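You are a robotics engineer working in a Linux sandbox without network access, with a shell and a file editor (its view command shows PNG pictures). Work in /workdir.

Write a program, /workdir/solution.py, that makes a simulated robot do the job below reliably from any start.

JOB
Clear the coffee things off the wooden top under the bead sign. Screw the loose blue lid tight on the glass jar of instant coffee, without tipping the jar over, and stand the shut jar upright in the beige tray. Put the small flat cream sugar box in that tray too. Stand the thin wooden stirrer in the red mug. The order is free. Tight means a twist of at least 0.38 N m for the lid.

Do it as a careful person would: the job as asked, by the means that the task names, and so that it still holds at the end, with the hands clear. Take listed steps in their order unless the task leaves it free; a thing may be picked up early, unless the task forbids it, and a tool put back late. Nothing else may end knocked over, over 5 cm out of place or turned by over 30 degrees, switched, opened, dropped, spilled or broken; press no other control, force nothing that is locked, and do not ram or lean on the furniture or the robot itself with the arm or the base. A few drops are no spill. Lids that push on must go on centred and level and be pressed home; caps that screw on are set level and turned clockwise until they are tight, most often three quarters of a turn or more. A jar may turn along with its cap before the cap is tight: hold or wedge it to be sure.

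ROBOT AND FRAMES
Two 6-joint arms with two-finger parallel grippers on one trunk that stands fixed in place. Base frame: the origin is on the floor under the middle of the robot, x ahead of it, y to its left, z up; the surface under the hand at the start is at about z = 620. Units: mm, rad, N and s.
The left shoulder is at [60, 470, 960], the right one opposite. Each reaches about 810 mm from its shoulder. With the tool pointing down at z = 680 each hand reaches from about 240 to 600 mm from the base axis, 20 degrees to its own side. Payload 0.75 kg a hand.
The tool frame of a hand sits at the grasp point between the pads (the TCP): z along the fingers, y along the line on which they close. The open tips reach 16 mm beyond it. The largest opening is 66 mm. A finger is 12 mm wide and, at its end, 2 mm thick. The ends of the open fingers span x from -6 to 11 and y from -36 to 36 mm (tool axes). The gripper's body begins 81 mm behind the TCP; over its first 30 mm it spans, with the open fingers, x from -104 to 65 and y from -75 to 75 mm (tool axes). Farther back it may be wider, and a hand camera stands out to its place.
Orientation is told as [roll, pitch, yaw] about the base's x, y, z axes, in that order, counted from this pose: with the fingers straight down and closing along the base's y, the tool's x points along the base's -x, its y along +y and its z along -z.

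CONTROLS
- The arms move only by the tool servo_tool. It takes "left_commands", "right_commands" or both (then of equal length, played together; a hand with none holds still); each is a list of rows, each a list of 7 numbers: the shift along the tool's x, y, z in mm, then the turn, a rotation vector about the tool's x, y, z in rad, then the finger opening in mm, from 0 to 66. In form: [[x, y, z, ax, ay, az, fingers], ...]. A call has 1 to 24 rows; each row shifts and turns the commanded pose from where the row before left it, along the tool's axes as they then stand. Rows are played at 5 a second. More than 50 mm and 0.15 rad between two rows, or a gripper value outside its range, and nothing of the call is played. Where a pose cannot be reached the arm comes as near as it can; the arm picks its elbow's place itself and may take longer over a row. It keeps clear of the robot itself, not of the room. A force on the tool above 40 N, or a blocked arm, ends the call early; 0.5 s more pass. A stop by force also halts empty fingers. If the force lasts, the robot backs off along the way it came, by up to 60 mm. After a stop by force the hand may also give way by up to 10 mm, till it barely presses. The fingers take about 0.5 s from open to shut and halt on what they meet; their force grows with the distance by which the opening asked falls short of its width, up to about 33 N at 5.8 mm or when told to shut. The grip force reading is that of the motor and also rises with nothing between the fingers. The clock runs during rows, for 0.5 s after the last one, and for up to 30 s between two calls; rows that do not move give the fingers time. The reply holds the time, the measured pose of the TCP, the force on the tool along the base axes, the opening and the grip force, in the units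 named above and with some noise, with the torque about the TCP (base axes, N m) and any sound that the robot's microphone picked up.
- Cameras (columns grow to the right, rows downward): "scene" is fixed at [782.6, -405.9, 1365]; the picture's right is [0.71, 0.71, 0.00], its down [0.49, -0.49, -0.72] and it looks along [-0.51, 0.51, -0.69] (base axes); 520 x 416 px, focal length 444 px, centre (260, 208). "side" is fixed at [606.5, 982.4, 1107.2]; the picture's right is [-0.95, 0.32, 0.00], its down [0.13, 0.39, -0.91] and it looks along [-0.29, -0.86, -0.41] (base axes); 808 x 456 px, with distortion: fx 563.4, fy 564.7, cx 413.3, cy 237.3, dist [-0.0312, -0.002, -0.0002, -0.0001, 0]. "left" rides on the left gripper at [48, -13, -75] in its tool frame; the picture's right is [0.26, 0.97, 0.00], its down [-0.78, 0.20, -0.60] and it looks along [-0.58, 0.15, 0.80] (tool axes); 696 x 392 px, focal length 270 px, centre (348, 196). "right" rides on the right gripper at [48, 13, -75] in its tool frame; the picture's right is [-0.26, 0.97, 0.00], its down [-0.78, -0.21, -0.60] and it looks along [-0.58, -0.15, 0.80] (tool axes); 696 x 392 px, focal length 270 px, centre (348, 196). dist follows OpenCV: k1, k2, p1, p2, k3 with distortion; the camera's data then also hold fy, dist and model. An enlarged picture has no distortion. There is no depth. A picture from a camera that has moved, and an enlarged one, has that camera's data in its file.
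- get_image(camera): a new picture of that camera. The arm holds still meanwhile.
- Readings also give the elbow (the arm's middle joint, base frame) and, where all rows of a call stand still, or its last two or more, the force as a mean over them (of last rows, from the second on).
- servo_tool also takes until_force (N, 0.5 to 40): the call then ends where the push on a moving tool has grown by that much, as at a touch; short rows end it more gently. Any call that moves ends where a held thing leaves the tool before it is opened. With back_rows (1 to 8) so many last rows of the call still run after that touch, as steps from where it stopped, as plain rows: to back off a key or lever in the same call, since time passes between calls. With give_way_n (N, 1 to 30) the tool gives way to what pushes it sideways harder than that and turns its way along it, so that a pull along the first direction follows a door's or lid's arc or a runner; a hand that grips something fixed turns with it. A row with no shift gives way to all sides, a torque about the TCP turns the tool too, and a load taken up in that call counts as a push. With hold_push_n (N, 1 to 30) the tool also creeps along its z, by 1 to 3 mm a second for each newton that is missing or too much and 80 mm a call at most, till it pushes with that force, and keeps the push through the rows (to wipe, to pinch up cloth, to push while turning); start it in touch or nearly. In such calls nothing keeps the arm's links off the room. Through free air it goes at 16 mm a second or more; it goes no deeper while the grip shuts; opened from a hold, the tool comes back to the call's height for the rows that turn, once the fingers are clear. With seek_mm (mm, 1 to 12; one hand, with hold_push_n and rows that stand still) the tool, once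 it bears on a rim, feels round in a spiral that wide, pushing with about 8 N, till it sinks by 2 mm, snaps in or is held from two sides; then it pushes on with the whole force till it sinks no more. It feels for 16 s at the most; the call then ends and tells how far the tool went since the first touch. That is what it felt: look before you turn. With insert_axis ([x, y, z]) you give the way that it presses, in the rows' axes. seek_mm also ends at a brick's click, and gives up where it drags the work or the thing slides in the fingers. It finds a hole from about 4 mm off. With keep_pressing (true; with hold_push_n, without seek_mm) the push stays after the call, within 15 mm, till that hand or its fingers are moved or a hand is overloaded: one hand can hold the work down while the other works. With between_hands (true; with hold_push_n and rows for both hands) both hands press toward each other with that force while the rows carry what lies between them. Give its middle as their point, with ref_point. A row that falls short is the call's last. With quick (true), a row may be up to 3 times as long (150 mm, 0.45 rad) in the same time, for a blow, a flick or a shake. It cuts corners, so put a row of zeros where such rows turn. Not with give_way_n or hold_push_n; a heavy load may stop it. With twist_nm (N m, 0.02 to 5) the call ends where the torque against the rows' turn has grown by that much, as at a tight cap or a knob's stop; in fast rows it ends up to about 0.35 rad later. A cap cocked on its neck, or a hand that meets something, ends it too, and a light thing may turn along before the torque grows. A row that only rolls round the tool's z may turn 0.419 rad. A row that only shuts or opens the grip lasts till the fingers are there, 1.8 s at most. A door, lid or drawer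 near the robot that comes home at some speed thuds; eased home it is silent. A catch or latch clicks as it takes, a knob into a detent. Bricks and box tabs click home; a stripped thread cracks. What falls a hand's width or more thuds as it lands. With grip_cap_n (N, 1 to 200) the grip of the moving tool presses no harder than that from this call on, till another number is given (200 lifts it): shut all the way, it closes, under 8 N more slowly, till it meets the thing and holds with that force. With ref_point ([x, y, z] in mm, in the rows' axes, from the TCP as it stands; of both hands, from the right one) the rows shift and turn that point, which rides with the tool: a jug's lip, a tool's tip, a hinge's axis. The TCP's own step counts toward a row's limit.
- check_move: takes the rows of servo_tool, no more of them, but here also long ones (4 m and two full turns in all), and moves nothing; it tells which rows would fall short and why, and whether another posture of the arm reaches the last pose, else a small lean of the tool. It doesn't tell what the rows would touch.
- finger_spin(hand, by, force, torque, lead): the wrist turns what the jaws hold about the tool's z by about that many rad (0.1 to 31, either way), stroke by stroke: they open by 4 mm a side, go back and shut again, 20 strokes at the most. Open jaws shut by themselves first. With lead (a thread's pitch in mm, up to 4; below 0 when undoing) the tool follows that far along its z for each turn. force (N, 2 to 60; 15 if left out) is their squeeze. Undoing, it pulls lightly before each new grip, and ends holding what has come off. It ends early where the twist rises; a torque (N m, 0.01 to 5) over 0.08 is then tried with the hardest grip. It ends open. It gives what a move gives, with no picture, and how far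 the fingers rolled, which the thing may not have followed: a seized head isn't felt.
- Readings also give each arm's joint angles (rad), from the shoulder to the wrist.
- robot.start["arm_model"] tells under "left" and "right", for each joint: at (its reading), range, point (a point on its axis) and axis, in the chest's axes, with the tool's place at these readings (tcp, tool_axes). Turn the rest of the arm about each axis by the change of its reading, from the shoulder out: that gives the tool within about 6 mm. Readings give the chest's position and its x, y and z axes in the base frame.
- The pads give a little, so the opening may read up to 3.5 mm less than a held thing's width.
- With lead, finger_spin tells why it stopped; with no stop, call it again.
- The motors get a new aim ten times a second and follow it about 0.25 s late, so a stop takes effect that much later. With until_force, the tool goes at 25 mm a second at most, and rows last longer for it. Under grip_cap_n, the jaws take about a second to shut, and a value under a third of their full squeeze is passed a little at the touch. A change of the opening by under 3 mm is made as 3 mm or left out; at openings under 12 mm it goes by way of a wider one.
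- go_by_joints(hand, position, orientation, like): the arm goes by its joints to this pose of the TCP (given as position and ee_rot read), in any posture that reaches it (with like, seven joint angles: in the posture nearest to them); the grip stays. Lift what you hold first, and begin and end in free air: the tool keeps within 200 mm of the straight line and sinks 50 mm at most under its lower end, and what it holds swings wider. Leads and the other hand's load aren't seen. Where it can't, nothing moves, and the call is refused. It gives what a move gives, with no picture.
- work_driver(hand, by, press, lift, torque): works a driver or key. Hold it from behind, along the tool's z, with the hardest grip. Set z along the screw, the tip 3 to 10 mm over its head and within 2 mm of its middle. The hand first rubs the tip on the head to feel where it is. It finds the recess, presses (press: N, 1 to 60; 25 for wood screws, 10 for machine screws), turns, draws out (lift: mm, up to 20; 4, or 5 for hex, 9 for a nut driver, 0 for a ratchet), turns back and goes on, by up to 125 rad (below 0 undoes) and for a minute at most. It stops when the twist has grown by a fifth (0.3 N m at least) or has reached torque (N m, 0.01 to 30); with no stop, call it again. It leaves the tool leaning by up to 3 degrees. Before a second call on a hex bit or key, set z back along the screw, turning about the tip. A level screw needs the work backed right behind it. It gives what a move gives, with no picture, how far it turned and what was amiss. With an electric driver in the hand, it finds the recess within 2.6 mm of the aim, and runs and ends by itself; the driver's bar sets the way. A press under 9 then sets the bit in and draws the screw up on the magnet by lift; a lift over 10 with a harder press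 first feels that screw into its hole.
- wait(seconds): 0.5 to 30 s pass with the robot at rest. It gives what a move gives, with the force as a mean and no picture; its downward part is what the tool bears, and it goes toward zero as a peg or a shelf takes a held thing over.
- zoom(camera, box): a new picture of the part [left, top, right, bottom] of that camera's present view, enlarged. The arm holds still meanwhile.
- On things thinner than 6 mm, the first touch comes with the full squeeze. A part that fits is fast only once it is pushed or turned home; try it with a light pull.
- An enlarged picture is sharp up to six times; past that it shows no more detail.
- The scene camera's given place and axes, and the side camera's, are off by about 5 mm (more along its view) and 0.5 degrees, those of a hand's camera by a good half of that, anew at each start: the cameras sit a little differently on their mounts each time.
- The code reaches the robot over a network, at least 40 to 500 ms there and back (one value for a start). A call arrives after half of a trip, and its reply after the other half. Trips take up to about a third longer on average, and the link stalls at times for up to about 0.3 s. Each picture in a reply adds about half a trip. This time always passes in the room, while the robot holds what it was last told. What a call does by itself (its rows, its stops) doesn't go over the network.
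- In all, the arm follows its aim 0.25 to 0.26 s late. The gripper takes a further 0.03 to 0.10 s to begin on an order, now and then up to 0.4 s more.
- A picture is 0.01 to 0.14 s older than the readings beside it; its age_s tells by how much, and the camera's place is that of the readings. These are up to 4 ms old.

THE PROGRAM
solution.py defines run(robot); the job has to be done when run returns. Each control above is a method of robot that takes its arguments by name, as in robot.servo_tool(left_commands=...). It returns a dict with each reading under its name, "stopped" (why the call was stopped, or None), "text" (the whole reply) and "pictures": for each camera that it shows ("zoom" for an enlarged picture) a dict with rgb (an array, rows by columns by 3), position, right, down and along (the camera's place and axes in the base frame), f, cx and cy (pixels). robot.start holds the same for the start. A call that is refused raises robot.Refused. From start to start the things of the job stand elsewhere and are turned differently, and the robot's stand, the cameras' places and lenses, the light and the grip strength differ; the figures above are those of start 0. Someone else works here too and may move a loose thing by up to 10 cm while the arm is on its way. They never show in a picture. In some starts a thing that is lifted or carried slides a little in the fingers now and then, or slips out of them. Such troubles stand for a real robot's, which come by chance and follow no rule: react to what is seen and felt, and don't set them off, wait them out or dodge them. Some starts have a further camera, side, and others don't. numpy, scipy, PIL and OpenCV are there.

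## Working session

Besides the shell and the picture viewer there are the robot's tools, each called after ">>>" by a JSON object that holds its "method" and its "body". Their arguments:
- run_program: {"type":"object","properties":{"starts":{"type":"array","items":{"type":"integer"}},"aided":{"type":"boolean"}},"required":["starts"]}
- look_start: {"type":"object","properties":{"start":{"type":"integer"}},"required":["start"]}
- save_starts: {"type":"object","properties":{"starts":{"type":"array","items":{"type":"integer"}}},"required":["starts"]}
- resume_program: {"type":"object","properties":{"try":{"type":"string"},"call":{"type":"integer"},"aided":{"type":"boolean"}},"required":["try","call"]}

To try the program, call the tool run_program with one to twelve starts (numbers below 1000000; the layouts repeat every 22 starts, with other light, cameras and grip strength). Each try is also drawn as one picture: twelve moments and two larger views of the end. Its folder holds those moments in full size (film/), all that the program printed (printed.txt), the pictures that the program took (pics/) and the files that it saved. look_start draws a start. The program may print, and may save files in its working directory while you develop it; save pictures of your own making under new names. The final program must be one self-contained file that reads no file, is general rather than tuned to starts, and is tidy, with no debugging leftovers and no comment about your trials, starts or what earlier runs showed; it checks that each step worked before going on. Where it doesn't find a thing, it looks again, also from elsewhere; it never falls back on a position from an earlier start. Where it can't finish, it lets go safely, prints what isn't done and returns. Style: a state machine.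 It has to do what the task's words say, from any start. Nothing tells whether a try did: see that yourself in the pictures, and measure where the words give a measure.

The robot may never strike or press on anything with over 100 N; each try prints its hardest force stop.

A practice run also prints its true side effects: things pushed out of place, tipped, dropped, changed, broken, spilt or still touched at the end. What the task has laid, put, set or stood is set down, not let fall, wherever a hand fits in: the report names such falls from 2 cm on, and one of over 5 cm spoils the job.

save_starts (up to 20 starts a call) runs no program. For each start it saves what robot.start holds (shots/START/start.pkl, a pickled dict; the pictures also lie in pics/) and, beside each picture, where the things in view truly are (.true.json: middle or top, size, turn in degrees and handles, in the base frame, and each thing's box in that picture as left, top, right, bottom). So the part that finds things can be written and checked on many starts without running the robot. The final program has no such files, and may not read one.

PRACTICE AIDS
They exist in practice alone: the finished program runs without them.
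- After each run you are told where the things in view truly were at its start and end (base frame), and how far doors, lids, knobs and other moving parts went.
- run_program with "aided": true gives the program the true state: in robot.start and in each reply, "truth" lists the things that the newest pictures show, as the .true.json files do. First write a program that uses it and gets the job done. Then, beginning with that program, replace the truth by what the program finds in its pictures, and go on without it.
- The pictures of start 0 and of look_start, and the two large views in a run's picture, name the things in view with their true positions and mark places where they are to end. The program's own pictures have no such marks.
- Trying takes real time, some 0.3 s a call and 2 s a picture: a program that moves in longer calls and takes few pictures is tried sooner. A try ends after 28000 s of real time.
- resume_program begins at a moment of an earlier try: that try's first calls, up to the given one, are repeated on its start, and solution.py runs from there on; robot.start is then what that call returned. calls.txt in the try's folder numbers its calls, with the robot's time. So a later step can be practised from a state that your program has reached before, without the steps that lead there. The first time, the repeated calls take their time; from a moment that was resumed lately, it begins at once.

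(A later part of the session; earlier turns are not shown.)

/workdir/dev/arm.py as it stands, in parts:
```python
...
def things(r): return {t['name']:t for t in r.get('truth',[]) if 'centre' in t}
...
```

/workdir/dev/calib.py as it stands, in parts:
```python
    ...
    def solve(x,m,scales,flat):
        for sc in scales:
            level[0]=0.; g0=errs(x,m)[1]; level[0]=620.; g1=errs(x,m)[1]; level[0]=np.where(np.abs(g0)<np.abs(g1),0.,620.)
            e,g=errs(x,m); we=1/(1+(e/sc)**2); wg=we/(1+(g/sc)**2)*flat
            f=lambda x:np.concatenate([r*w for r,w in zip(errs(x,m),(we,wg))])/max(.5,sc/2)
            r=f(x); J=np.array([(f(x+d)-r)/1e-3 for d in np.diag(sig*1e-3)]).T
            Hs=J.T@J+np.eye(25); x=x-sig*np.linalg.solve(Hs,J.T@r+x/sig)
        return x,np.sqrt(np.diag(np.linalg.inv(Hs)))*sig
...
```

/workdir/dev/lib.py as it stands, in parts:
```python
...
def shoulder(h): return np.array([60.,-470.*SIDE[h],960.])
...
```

View /workdir/dev/t.png

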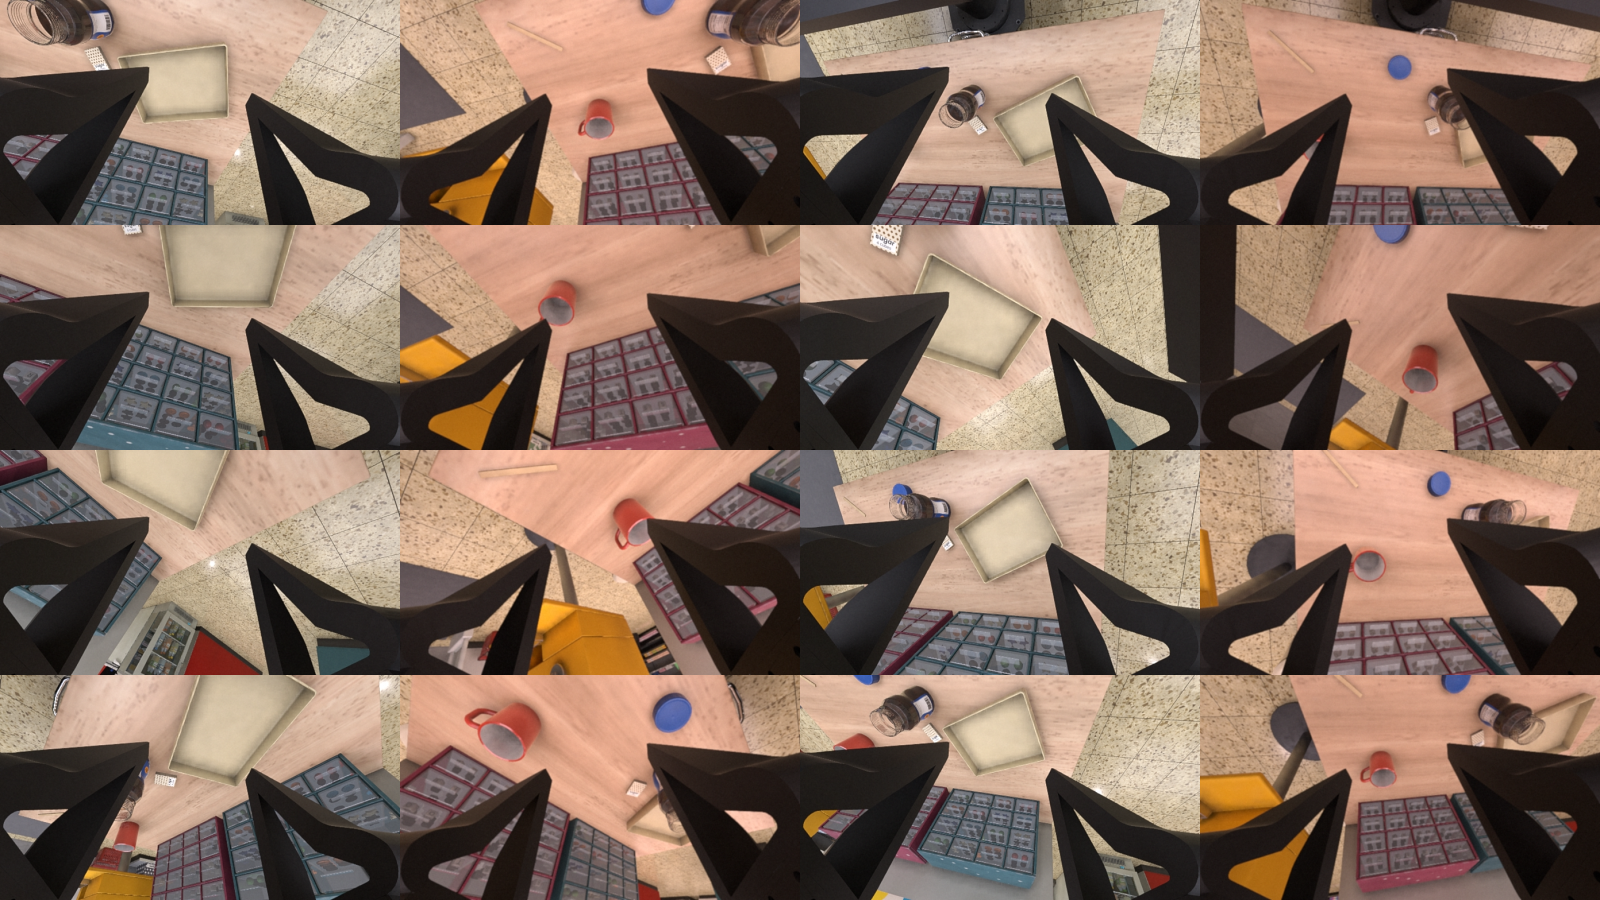

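```bash
mkdir -p /workdir/src /workdir/rec; cd /workdir; cat > src/10_base.py <<'EOF'
"""Clears the coffee things off the wooden top.

The robot first photographs the top with both hand cameras, calibrates its arms on these pictures and finds the
things.  A state machine then screws the lid on the jar (the left hand turns, the right one wedges the jar), stands
the jar in the tray, lays the sugar box beside it and stands the stirrer in the mug.  Units: mm, rad, N.
"""
import itertools
from dataclasses import dataclass, replace

import cv2
import numpy as np
from scipy.spatial.transform import Rotation

TABLE = 620.0                       # height of the wooden top
UP = np.array([0.0, 0.0, 1.0])
OPEN = 66.0                         # widest finger opening
TIP = 16.0                          # the fingertips reach this far beyond the TCP


class Setback(Exception):
    """A step did not go as planned; the state machine looks again and decides anew."""


# ---------------------------------------------------------------------------------------------------- geometry

def rot_x(a):
    c, s = np.cos(a), np.sin(a)
    return np.array([[1, 0, 0], [0, c, -s], [0, s, c]])


def rot_y(a):
    c, s = np.cos(a), np.sin(a)
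    return np.array([[c, 0, s], [0, 1, 0], [-s, 0, c]])


def rot_z(a):
    c, s = np.cos(a), np.sin(a)
    return np.array([[c, -s, 0], [s, c, 0], [0, 0, 1]])


def from_rotvec(vector):
    return Rotation.from_rotvec(vector).as_matrix()


def to_rotvec(matrix):
    return Rotation.from_matrix(matrix).as_rotvec()


def wrap(angle):
    return (angle + np.pi) % (2 * np.pi) - np.pi


def unit(vectors):
    return vectors / np.linalg.norm(vectors, axis=-1, keepdims=True)


def heading(angle):
    return np.array([np.cos(angle), np.sin(angle), 0.0])


def at_height(point, z):
    return np.array([point[0], point[1], z], float)


def apart(a, b):
    """Distance between two points as seen from above."""
    return float(np.hypot(a[0] - b[0], a[1] - b[1]))


DOWN = np.diag([-1.0, 1.0, -1.0])   # tool axes with the fingers straight down


def tool_axes(roll, pitch, yaw):
    return rot_z(yaw) @ rot_y(pitch) @ rot_x(roll) @ DOWN


# -------------------------------------------------------------------------------------------------------- arms

class Chain:
    """Kinematics of one arm.

    A pose is (position, axes) of the TCP.  A stance is [x, y, z, lean, swing], a pose whose fingers close along a
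    level line: lean tips the fingers outward from straight down, and swing turns that outward direction away from
    the line that leads from the shoulder to the TCP.
    """
    UPPER, CRANK, FORE, HAND = np.hypot(60, 300), np.arctan2(60, 300), 300.0, 199.7
    FLANGE = np.array([[0.0, 0, 1], [0, 1, 0], [-1, 0, 0]])
    LOWEST = np.array([-2.9, -1.7, 0.1, -2.85, -1.7, -2.85])      # joint ranges with room for friction and offsets
    HIGHEST = np.array([2.9, 1.16, 3.0, 2.85, 2.05, 2.85])
    REACH = 563.0                                                 # of the wrist, from the shoulder

    def __init__(self, side):
        self.side = side
        self.sign = 1 if side == "right" else -1
        self.shoulder = np.array([60.0, -470.0 * self.sign, 960.0])

    def links(self, q):
        """The pose at joint angles q, and a point on the axis and the axis of each joint."""
        waist = rot_z(self.sign * q[0])
        upper = waist @ rot_y(q[1])
        fore = upper @ rot_y(q[2] - np.pi / 2)
        bent = fore @ rot_x(self.sign * q[3])
        hand = bent @ rot_y(q[4]) @ rot_x(self.sign * q[5])
        elbow = self.shoulder + upper @ [60, 0, 300]
        wrist = elbow + fore[:, 0] * self.FORE
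        points = np.array([self.shoulder, self.shoulder, elbow, wrist, wrist, wrist])
        axes = np.array([self.sign * UP, upper[:, 1], fore[:, 1], self.sign * fore[:, 0], bent[:, 1],
                         self.sign * hand[:, 0]])
        return (wrist + hand[:, 0] * self.HAND, hand @ self.FLANGE), points, axes

    def forward(self, q):
        return self.links(q)[0]

    def inverse(self, pose, near=np.zeros(6)):
        """Joint angles for a pose, with the forearm's roll as close as can be to that in near."""
        position, axes = pose
        wrist = position - self.HAND * axes[:, 2] - self.shoulder
        azimuth, out = np.arctan2(wrist[1], wrist[0]), np.hypot(wrist[0], wrist[1])
        cos = np.clip((wrist @ wrist - self.UPPER ** 2 - self.FORE ** 2) / (2 * self.UPPER * self.FORE), -1, 1)
        bend = np.arccos(cos)
        rise = np.arctan2(out, wrist[2]) - np.arctan2(self.FORE * np.sin(bend), self.UPPER + self.FORE * cos)
        m = (rot_z(azimuth) @ rot_y(rise + bend - np.pi / 2)).T @ axes @ self.FLANGE.T
        roll = self.sign * np.arctan2(m[1, 0], -m[2, 0]) if abs(m[0, 0]) < 1 - 1e-8 else near[3]
        if abs(wrap(roll + np.pi) - near[3]) < abs(roll - near[3]):
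            roll = wrap(roll + np.pi)
        m = rot_x(self.sign * roll).T @ m
        return np.array([self.sign * azimuth, rise - self.CRANK, bend + self.CRANK, roll,
                         np.arctan2(-m[2, 0], m[0, 0]), self.sign * np.arctan2(-m[1, 2], m[1, 1])])

    def allows(self, pose, q):
        stretch = np.linalg.norm(pose[0] - self.HAND * pose[1][:, 2] - self.shoulder)
        return stretch <= self.REACH and (q >= self.LOWEST).all() and (q <= self.HIGHEST).all()

    def azimuth(self, point):
        return np.arctan2(point[1] - self.shoulder[1], point[0] - self.shoulder[0])

    def pose_of(self, stance):
        return np.array(stance[:3]), rot_z(self.azimuth(stance) + stance[4]) @ rot_y(-stance[3]) @ DOWN


class Link:
    """The robot with its newest readings and both arms."""

    def __init__(self, robot):
        self.robot, self.reply = robot, robot.start
        self.left, self.right = Arm(self, "left"), Arm(self, "right")
        self.arms = (self.left, self.right)

    def call(self, tool, **arguments):
        """Runs a tool that gives readings and tells why it was stopped, if it was."""
        try:
            self.reply = getattr(self.robot, tool)(**arguments)
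        except self.robot.Refused as refusal:
            raise Setback(f"{tool} was refused: {refusal}") from refusal
        if self.reply["stopped"]:
            for arm in self.arms:
                arm.command, arm.lead, arm.load = arm.read_pose(), np.zeros(6), 0.0
        return self.reply["stopped"]


class Arm(Chain):
    """One arm, driven to true poses in spite of its encoder offsets, soft joints and friction."""
    STIFFNESS = np.array([43, 265, 227, 10.4, 37, 10.4])          # N m / rad

    def __init__(self, link, side):
        super().__init__(side)
        self.link = link
        self.offset = np.zeros(6)           # true joint angles less their readings
        self.command = self.read_pose()     # the pose that the servo aims at, in its own terms
        self.lead = np.zeros(6)             # how far that aim runs ahead of the joints to overcome friction
        self.bias = np.zeros((2, 6))        # learnt part of the joints' lag, when rising and when falling
        self.load = 0.0                     # downward force to exert; below zero, a weight to bear
        self.opening = OPEN
        self.eye = Eye(self, link.robot.start["pictures"][side])

    def reading(self, name):
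        return np.array(self.link.reply[f"{self.side}_{name}"], float)

    def read_pose(self):
        return self.reading("position"), tool_axes(*self.reading("ee_rot"))

    def read_joints(self, pose=None):
        """Joint readings, sharpened by the pose reading where the wrist is not stretched."""
        coarse = np.delete(self.reading("joint angles"), 2)
        fine = self.inverse(pose or self.read_pose(), coarse)
        if abs(fine[4]) < 0.3:
            fine[5] += wrap(fine[3] - coarse[3]) * np.cos(fine[4])
            fine[3] = coarse[3]
        return fine

    def joints(self):
        return self.read_joints() + self.offset

    def pose(self):
        return self.forward(self.joints())

    def width(self):
        return float(self.reading("grip_width"))

    def lag(self, q):
        """By how much the joints come to rest beyond their aim, after rising and after falling."""
        points = self.links(q)[1]
        out = apart(points[3], points[0]) - 330
        return self.bias + [[-0.0025, 0.002 + 2e-5 * out, -0.003, -0.002, -0.004, -0.003],
                            [0.0025, 0.033 + 5e-5 * out, 0.011, 0.002, 0.005, 0.003]]

    def aim(self, q):
        """The pose to command so that the joints rest at q and the tool exerts its load."""
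        (position, _), points, axes = self.links(q)
        torques = np.cross(axes, position - points) @ UP * -self.load / 1000
        return self.forward(q - self.offset + self.lead + torques / self.STIFFNESS)

    def play(self, aims, rest=0, **options):
        """Commands these poses one after the other, then rests for so many rows; tells why it was stopped."""
        rows = []
        for position, axes in aims:
            shift, turn = position - self.command[0], to_rotvec(self.command[1].T @ axes)
            count = int(max(np.linalg.norm(shift) / 49, np.linalg.norm(turn) / 0.148)) + 1
            for i in range(count):
                frame = self.command[1] @ from_rotvec(turn * i / count)
                rows.append([*(frame.T @ shift / count).tolist(), *(turn / count).tolist(), self.opening])
            self.command = position, axes
        rows += [[0, 0, 0, 0, 0, 0, self.opening]] * rest
        for first in range(0, len(rows), 24):
            stopped = self.link.call("servo_tool", **{f"{self.side}_commands": rows[first:first + 24]}, **options)
            if stopped:
                return stopped
        return None

    def follow(self, poses, rest=0, free=True):
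        """Goes through true poses.  In free air it also learns from where the joints end."""
        passed, aims, trend = self.joints(), [], np.zeros(6)
        for pose in poses:
            q = self.inverse(pose, passed)
            moves = np.abs(q - passed) > 0.0007
            trend = np.where(moves, np.sign(q - passed), trend)
            rising, falling = self.lag(q)
            self.lead = np.where(moves, np.where(trend > 0, -rising, -falling), self.lead)
            passed = np.where(moves, q, passed)
            aims.append(self.aim(q))
        stopped = self.play(aims, rest)
        if stopped:
            raise Setback(f"the {self.side} arm was stopped: {stopped}")
        if free:
            miss = np.clip(self.joints() - q, -0.006, 0.006)
            self.bias = np.clip(self.bias + 0.5 * miss * [trend > 0, trend < 0], -0.008, 0.008)

    def line(self, pose, step=35.0, **options):
        """Goes straight to a pose, by so many mm a row."""
        position, axes = self.pose()
        shift, turn = pose[0] - position, to_rotvec(axes.T @ pose[1])
        count = int(max(np.linalg.norm(shift) / step, np.linalg.norm(turn) / 0.11)) + 1
        self.follow([(position + shift * t, axes @ from_rotvec(turn * t)) for t in np.arange(1, count + 1) / count],
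                    **options)

    def settle(self, pose, tolerance=1.0, tries=5):
        """Corrects the last millimetres till the TCP rests at the pose."""
        for _ in range(tries):
            if np.abs(self.pose()[0] - pose[0]).max() < tolerance:
                break
            self.follow([pose], rest=1)

    def jump(self, q):
        """Goes by the joints to true angles q, through free air."""
        position, axes = self.forward(q - self.offset)
        stopped = self.link.call("go_by_joints", hand=self.side, position=position.tolist(),
                                 orientation=Rotation.from_matrix(axes @ DOWN).as_euler("xyz").tolist(),
                                 like=np.insert(q - self.offset, 2, 0).tolist())
        if stopped:
            raise Setback(f"the {self.side} arm was stopped: {stopped}")
        self.command, self.lead = (position, axes), q - self.joints()

    def grip(self, opening, force=200):
        """Moves the fingers, which press no harder than force, and gives their width."""
        self.opening = float(opening)
        self.play([], rest=3, grip_cap_n=force)
        return self.width()

    def shoot(self):
        return Shot(self.eye, self.link.robot.get_image(camera=self.side)["pictures"][self.side])

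EOF
cat > src/20_camera.py <<'EOF'

# ----------------------------------------------------------------------------------------------------- cameras

def camera_axes(picture):
    u, _, v = np.linalg.svd(np.array([picture["right"], picture["down"], picture["along"]]).T)
    return u @ v


class Eye:
    """A hand camera: its stated mount on the tool, the mount's error, and how it renders the scene."""

    def __init__(self, arm, picture):
        self.arm = arm
        self.place = np.array([48.0, 13.0 * arm.sign, -75.0])
        self.axes = arm.read_pose()[1].T @ camera_axes(picture)
        self.error = np.zeros(6)            # shift and turn of the true mount, in the tool's axes
        self.clear = None                   # pixels that the open fingers do not cover
        self.wood = None                    # colour of the wooden top

    def pose(self, q, error):
        position, axes = self.arm.forward(q)
        return position + axes @ (self.place + error[:3]), axes @ from_rotvec(error[3:]) @ self.axes


class Shot:
    """A picture of a hand camera with the joint readings at which it was taken."""

    def __init__(self, eye, picture):
        self.eye, self.rgb, self.focal = eye, picture["rgb"], picture["f"]
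        self.centre = np.array([picture["cx"], picture["cy"]]) - 0.5
        axes = camera_axes(picture) @ eye.axes.T
        self.joints = eye.arm.read_joints((picture["position"] - axes @ eye.place, axes))

    def camera(self):
        return self.eye.pose(self.joints + self.eye.arm.offset, self.eye.error)

    def rays(self, pixels):
        """Directions of pixels in the camera's axes."""
        return unit(np.c_[(pixels - self.centre) / self.focal, np.ones(len(pixels))])

    def project(self, points):
        position, axes = self.camera()
        local = (points - position) @ axes
        return self.centre + self.focal * local[..., :2] / np.maximum(local[..., 2:], 1e-3)


def find_fingers(shots):
    """Marks for a camera the pixels that its fingers, dark in nearly all its shots, leave clear."""
    light = np.percentile([cv2.GaussianBlur(shot.rgb.max(2), (0, 0), 1.5) for shot in shots], 70, axis=0)
    bright = cv2.threshold(light.astype(np.uint8), 0, 1, cv2.THRESH_OTSU)[1]
    shots[0].eye.clear = cv2.erode(bright, np.ones((9, 9), np.uint8))


class Calibration:
    """Finds the joint offsets and the errors of the camera mounts from features that the shots share.

    Matching rays have to meet, and most meet on the wooden top or on the floor.  The unknowns are, for each arm,
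    six joint offsets and the mount's shift and turn.
    """
    SPREAD = np.tile([0.025, 0.008, 0.008, 0.04, 0.04, 0.04, 3, 3, 3, 0.005, 0.005, 0.005], 2)

    def __init__(self, arms, shots):
        self.arms, self.shots = arms, shots
        self.features = [self.detect(shot) for shot in shots]
        self.unknowns = np.zeros(24)

    @staticmethod
    def detect(shot):
        sift = cv2.SIFT_create(1500, contrastThreshold=0.004, enable_precise_upscale=True)
        points, looks = sift.detectAndCompute(cv2.cvtColor(shot.rgb, cv2.COLOR_RGB2GRAY), shot.eye.clear)
        return shot.rays(np.array([point.pt for point in points])), np.sqrt(looks / looks.sum(1, keepdims=True))

    def cameras(self, unknowns):
        parts = dict(zip(self.arms, unknowns.reshape(2, 2, 6)))
        poses = [shot.eye.pose(shot.joints + parts[shot.eye.arm][0], parts[shot.eye.arm][1]) for shot in self.shots]
        return np.array([pose[0] for pose in poses]), np.array([pose[1] for pose in poses])

    def match(self, gate, ratio):
        """Pairs of features that look alike and whose rays pass within the angle gate of each other."""
        places, axes = self.cameras(self.unknowns)
        pairs = []
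        for i, j in itertools.combinations(range(len(self.shots)), 2):
            (rays_i, looks_i), (rays_j, looks_j) = self.features[i], self.features[j]
            a, b, base = rays_i @ axes[i].T, rays_j @ axes[j].T, unit(places[j] - places[i])
            likeness = looks_i @ looks_j.T
            likeness *= np.abs(unit(np.cross(base, a)).astype(np.float32) @ b.T.astype(np.float32)) < gate
            likeness *= (a @ base)[:, None] > b @ base - gate
            own, best = np.arange(len(a)), likeness.argmax(1)
            first, mutual = likeness[own, best], likeness.argmax(0)[best] == own
            likeness[own, best] = 0
            good = mutual & (first > 0.9) & (1 - first < ratio ** 2 * (1 - likeness.max(1)))
            pairs.append(np.c_[np.tile([i, j], (good.sum(), 1)), rays_i[good], rays_j[best[good]]])
        self.pairs = np.vstack(pairs)

    def misses(self, unknowns, level):
        """For each pair, in pixels: how far its rays miss each other, and how far they miss meeting at level."""
        places, axes = self.cameras(unknowns)
        i, j = self.pairs[:, :2].astype(int).T
        a = np.einsum("nij,nj->ni", axes[i], self.pairs[:, 2:5])
        b = np.einsum("nij,nj->ni", axes[j], self.pairs[:, 5:])
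        across_a, across_b = np.cross(places[j] - places[i], a), np.cross(places[j] - places[i], b)
        gap = (across_a * b).sum(1) / np.sqrt((across_a ** 2 + across_b ** 2).sum(1))
        spot = sum(places[k] + ray * ((level - places[k, 2]) / np.minimum(ray[:, 2], -0.05))[:, None]
                   for k, ray in ((i, a), (j, b))) / 2
        parallax = np.arccos((unit(spot - places[i]) * unit(spot - places[j])).sum(1).clip(-1, 1))
        depth = (parallax - np.arccos((a * b).sum(1).clip(-1, 1))) / np.sqrt(2)
        return np.array([gap, depth]) * self.shots[0].focal

    def improve(self, scale, with_levels):
        """One robust Gauss-Newton step, in which misses beyond scale count less and less."""
        on_floor, on_top = (np.abs(self.misses(self.unknowns, z)[1]) for z in (0.0, TABLE))
        level = np.where(on_floor < on_top, 0.0, TABLE)
        misses = self.misses(self.unknowns, level)
        weights = np.cumprod(1 / (1 + (misses / scale) ** 2), axis=0) * [[1], [with_levels]] / max(0.5, scale / 2)
        slopes = np.array([((self.misses(self.unknowns + nudge, level) - misses) * weights).ravel() / 1e-3
                           for nudge in np.diag(self.SPREAD * 1e-3)])
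        pull = slopes @ (misses * weights).ravel() + self.unknowns / self.SPREAD
        self.unknowns = self.unknowns - self.SPREAD * np.linalg.solve(slopes @ slopes.T + np.eye(24), pull)
        return (np.abs(misses[0]) < 0.7).mean()

    def apply(self):
        """Calibrates the arms and gives the share of the pairs that bear the result out."""
        self.match(0.25, 0.75)
        for scale in (20, 15, 10, 7, 5, 4, 3, 2, 2, 1.5, 1, 1):
            self.improve(scale, False)
        self.match(0.012, 0.8)
        for scale in (2, 1.5, 1, 1, 0.7, 0.7, 0.5, 0.5, 0.5, 0.5):
            share = self.improve(scale, True)
        for arm, (offset, error) in zip(self.arms, self.unknowns.reshape(2, 2, 6)):
            arm.offset, arm.eye.error = offset, error
        return share


# Views for the survey, as x, y outward, z, roll, pitch and yaw of the right hand; the left hand's are mirrored.
VIEWS = [(340, 260, 980, 0, 0.25, 0), (300, 170, 1000, 0.15, 0.2, 0.45), (450, 200, 960, 0, 0.1, -0.1),
         (400, 170, 910, -0.2, 0.35, -0.7), (330, 340, 900, 0.25, 0.1, -0.5), (470, 330, 1010, 0.35, 0.3, 0.5),
         (360, 250, 900, -0.15, -0.15, 1.1), (300, 330, 1000, 0.1, -0.2, 0.3)]


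def view_pose(arm, view):
    x, y, z, roll, pitch, yaw = view
    return np.array([x, 40.0 - arm.sign * y, z]), tool_axes(arm.sign * roll, pitch, arm.sign * yaw)

EOF
cat > dev/harness.py <<'EOF'
"""Records (and replays) the robot's replies while the real program runs."""
import pickle, cv2, numpy as np, os, glob, time
def pack(r):
    r=dict(r)
    if r.get('pictures'): r['pictures']={k:{**p,'rgb':cv2.imencode('.png',p['rgb'])[1]} for k,p in r['pictures'].items()}
    return r
def unpack(r):
    r=dict(r)
    if r.get('pictures'): r['pictures']={k:{**p,'rgb':cv2.imdecode(p['rgb'],1)} for k,p in r['pictures'].items()}
    return r
def records(run):
    out=[]
    for f in sorted(glob.glob(f'/workdir/runs/{run}/rec*.pkl')):
        with open(f,'rb') as fh:
            while True:
                try: out.append(pickle.load(fh))
                except EOFError: break
    return out
class EndOfRecord(BaseException): pass
class Robot:
    class Refused(Exception): pass
    def __init__(s,live=None,src=None,upto=None,verbose=False):
        s.live=live; s.old=records(src) if src else []; s.n=0; s.verbose=verbose; s.truth={}; s.size=0
        if live is not None: s.Refused=live.Refused
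        if upto is not None: s.old=s.old[:upto+1]
        s.start=unpack(s.old[0][2]) if s.old else live.start
        s.note(s.start); s.keep(s.old[0] if s.old else ('start',{},pack(s.start)))
    def note(s,r):
        for t in r.get('truth') or []:
            if 'centre' in t: s.truth[t['name']]=t
    def keep(s,rec):
        if s.live is None: return
        b=pickle.dumps(rec); s.size+=len(b)
        with open('rec%02d.pkl'%(s.size//30e6),'ab') as f: f.write(b)
    def __getattr__(s,name):
        def call(**kw):
            s.n+=1
            if s.n<len(s.old):
                rec=s.old[s.n]
                if rec[0]!=name: raise RuntimeError(f'replay diverges at {s.n}: {rec[0]} vs {name}')
            elif s.live is None: raise EndOfRecord
            else:
                try: rec=(name,kw,pack(getattr(s.live,name)(**kw)))
                except s.Refused as e: rec=(name,kw,str(e))
            s.keep(rec)
            if isinstance(rec[2],str): raise s.Refused(rec[2])
            r=unpack(rec[2]); s.note(r); r.pop('truth',None); return r
        return call
def build():
    src=''.join(open(f).read() for f in sorted(glob.glob('/workdir/src/*.py')))
    return src
def load():
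    import types, sys, linecache
    src=build(); m=types.ModuleType('main'); sys.modules['main']=m
    linecache.cache['main.py']=(len(src),None,src.splitlines(True),'main.py')
    exec(compile(src,'main.py','exec'),m.__dict__); return m
EOF
cat > solution.py <<'EOF'
import sys; sys.path.insert(0,'/workdir/dev')
import harness, numpy as np
def run(robot):
    M=harness.load(); robot=harness.Robot(robot); link=M.Link(robot); shots=[]
    for k,view in enumerate(M.VIEWS):
        for arm in link.arms:
            pose=M.view_pose(arm,view)
            if k==0: arm.jump(arm.inverse(pose))
            arm.line(pose,rest=1)
        shots+=[arm.shoot() for arm in link.arms]
EOF
python3 - <<'EOF'
import sys; sys.path.insert(0,'dev')
import harness, numpy as np, lib
M=harness.load()
for side in ('left','right'):
    c=M.Chain(side)
    for v in M.VIEWS:
        P=M.view_pose(c,v); q=c.inverse(P); p2,R2=c.forward(q)
        print(side,q.round(2),c.allows(P,q),round(np.linalg.norm(P[0]-199.7*P[1][:,2]-c.shoulder)),np.abs(p2-P[0]).max().round(6),np.abs(R2-P[1]).max().round(6),np.abs(lib.ik(side,*P)-q).max().round(6))
EOF
```

```text
left [0.48 0.07 1.77 0.11 1.52 0.46] True 428 0.0 0.0 0.0
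left [0.71 0.09 1.68 0.2  1.53 0.26] True 447 0.0 0.0 0.0
left [0.51 0.41 1.34 0.06 1.48 0.6 ] True 509 0.0 0.0 0.0
left [0.54 0.52 1.38 0.25 1.56 1.16] True 503 0.0 0.0 0.0
left [ 0.14 -0.13  2.31  0.33  0.91  0.46] True 297 0.0 0.0 0.0
left [ 0.13  0.5   1.09  0.24  1.94 -0.27] True 546 0.0 0.0 0.0
left [ 0.57 -0.    2.16 -0.08  0.79 -0.47] True 337 0.0 0.0 0.0
left [ 0.32 -0.44  2.22  0.1   1.16 -0.02] True 321 0.0 0.0 0.0
right [0.65 0.21 1.59 0.15 1.55 0.63] True 465 0.0 0.0 0.0
right [0.85 0.28 1.42 0.22 1.57 0.4 ] True 497 0.0 0.0 0.0
right [0.64 0.57 1.06 0.07 1.58 0.74] True 550 0.0 0.0 0.0
right [0.67 0.68 1.09 0.29 1.64 1.31] True 547 0.0 0.0 0.0
right [ 0.42 -0.06  2.24  0.31  0.85  0.74] True 317 0.0 0.0 0.0
right [ 0.29  0.57  0.97  0.3   1.95 -0.09] True 562 0.0 0.0 0.0
right [ 0.76  0.14  1.97 -0.12  0.85 -0.26] True 383 0.0 0.0 0.0
right [ 0.62 -0.31  2.12  0.04  1.12  0.3 ] True 347 0.0 0.0 0.0
```

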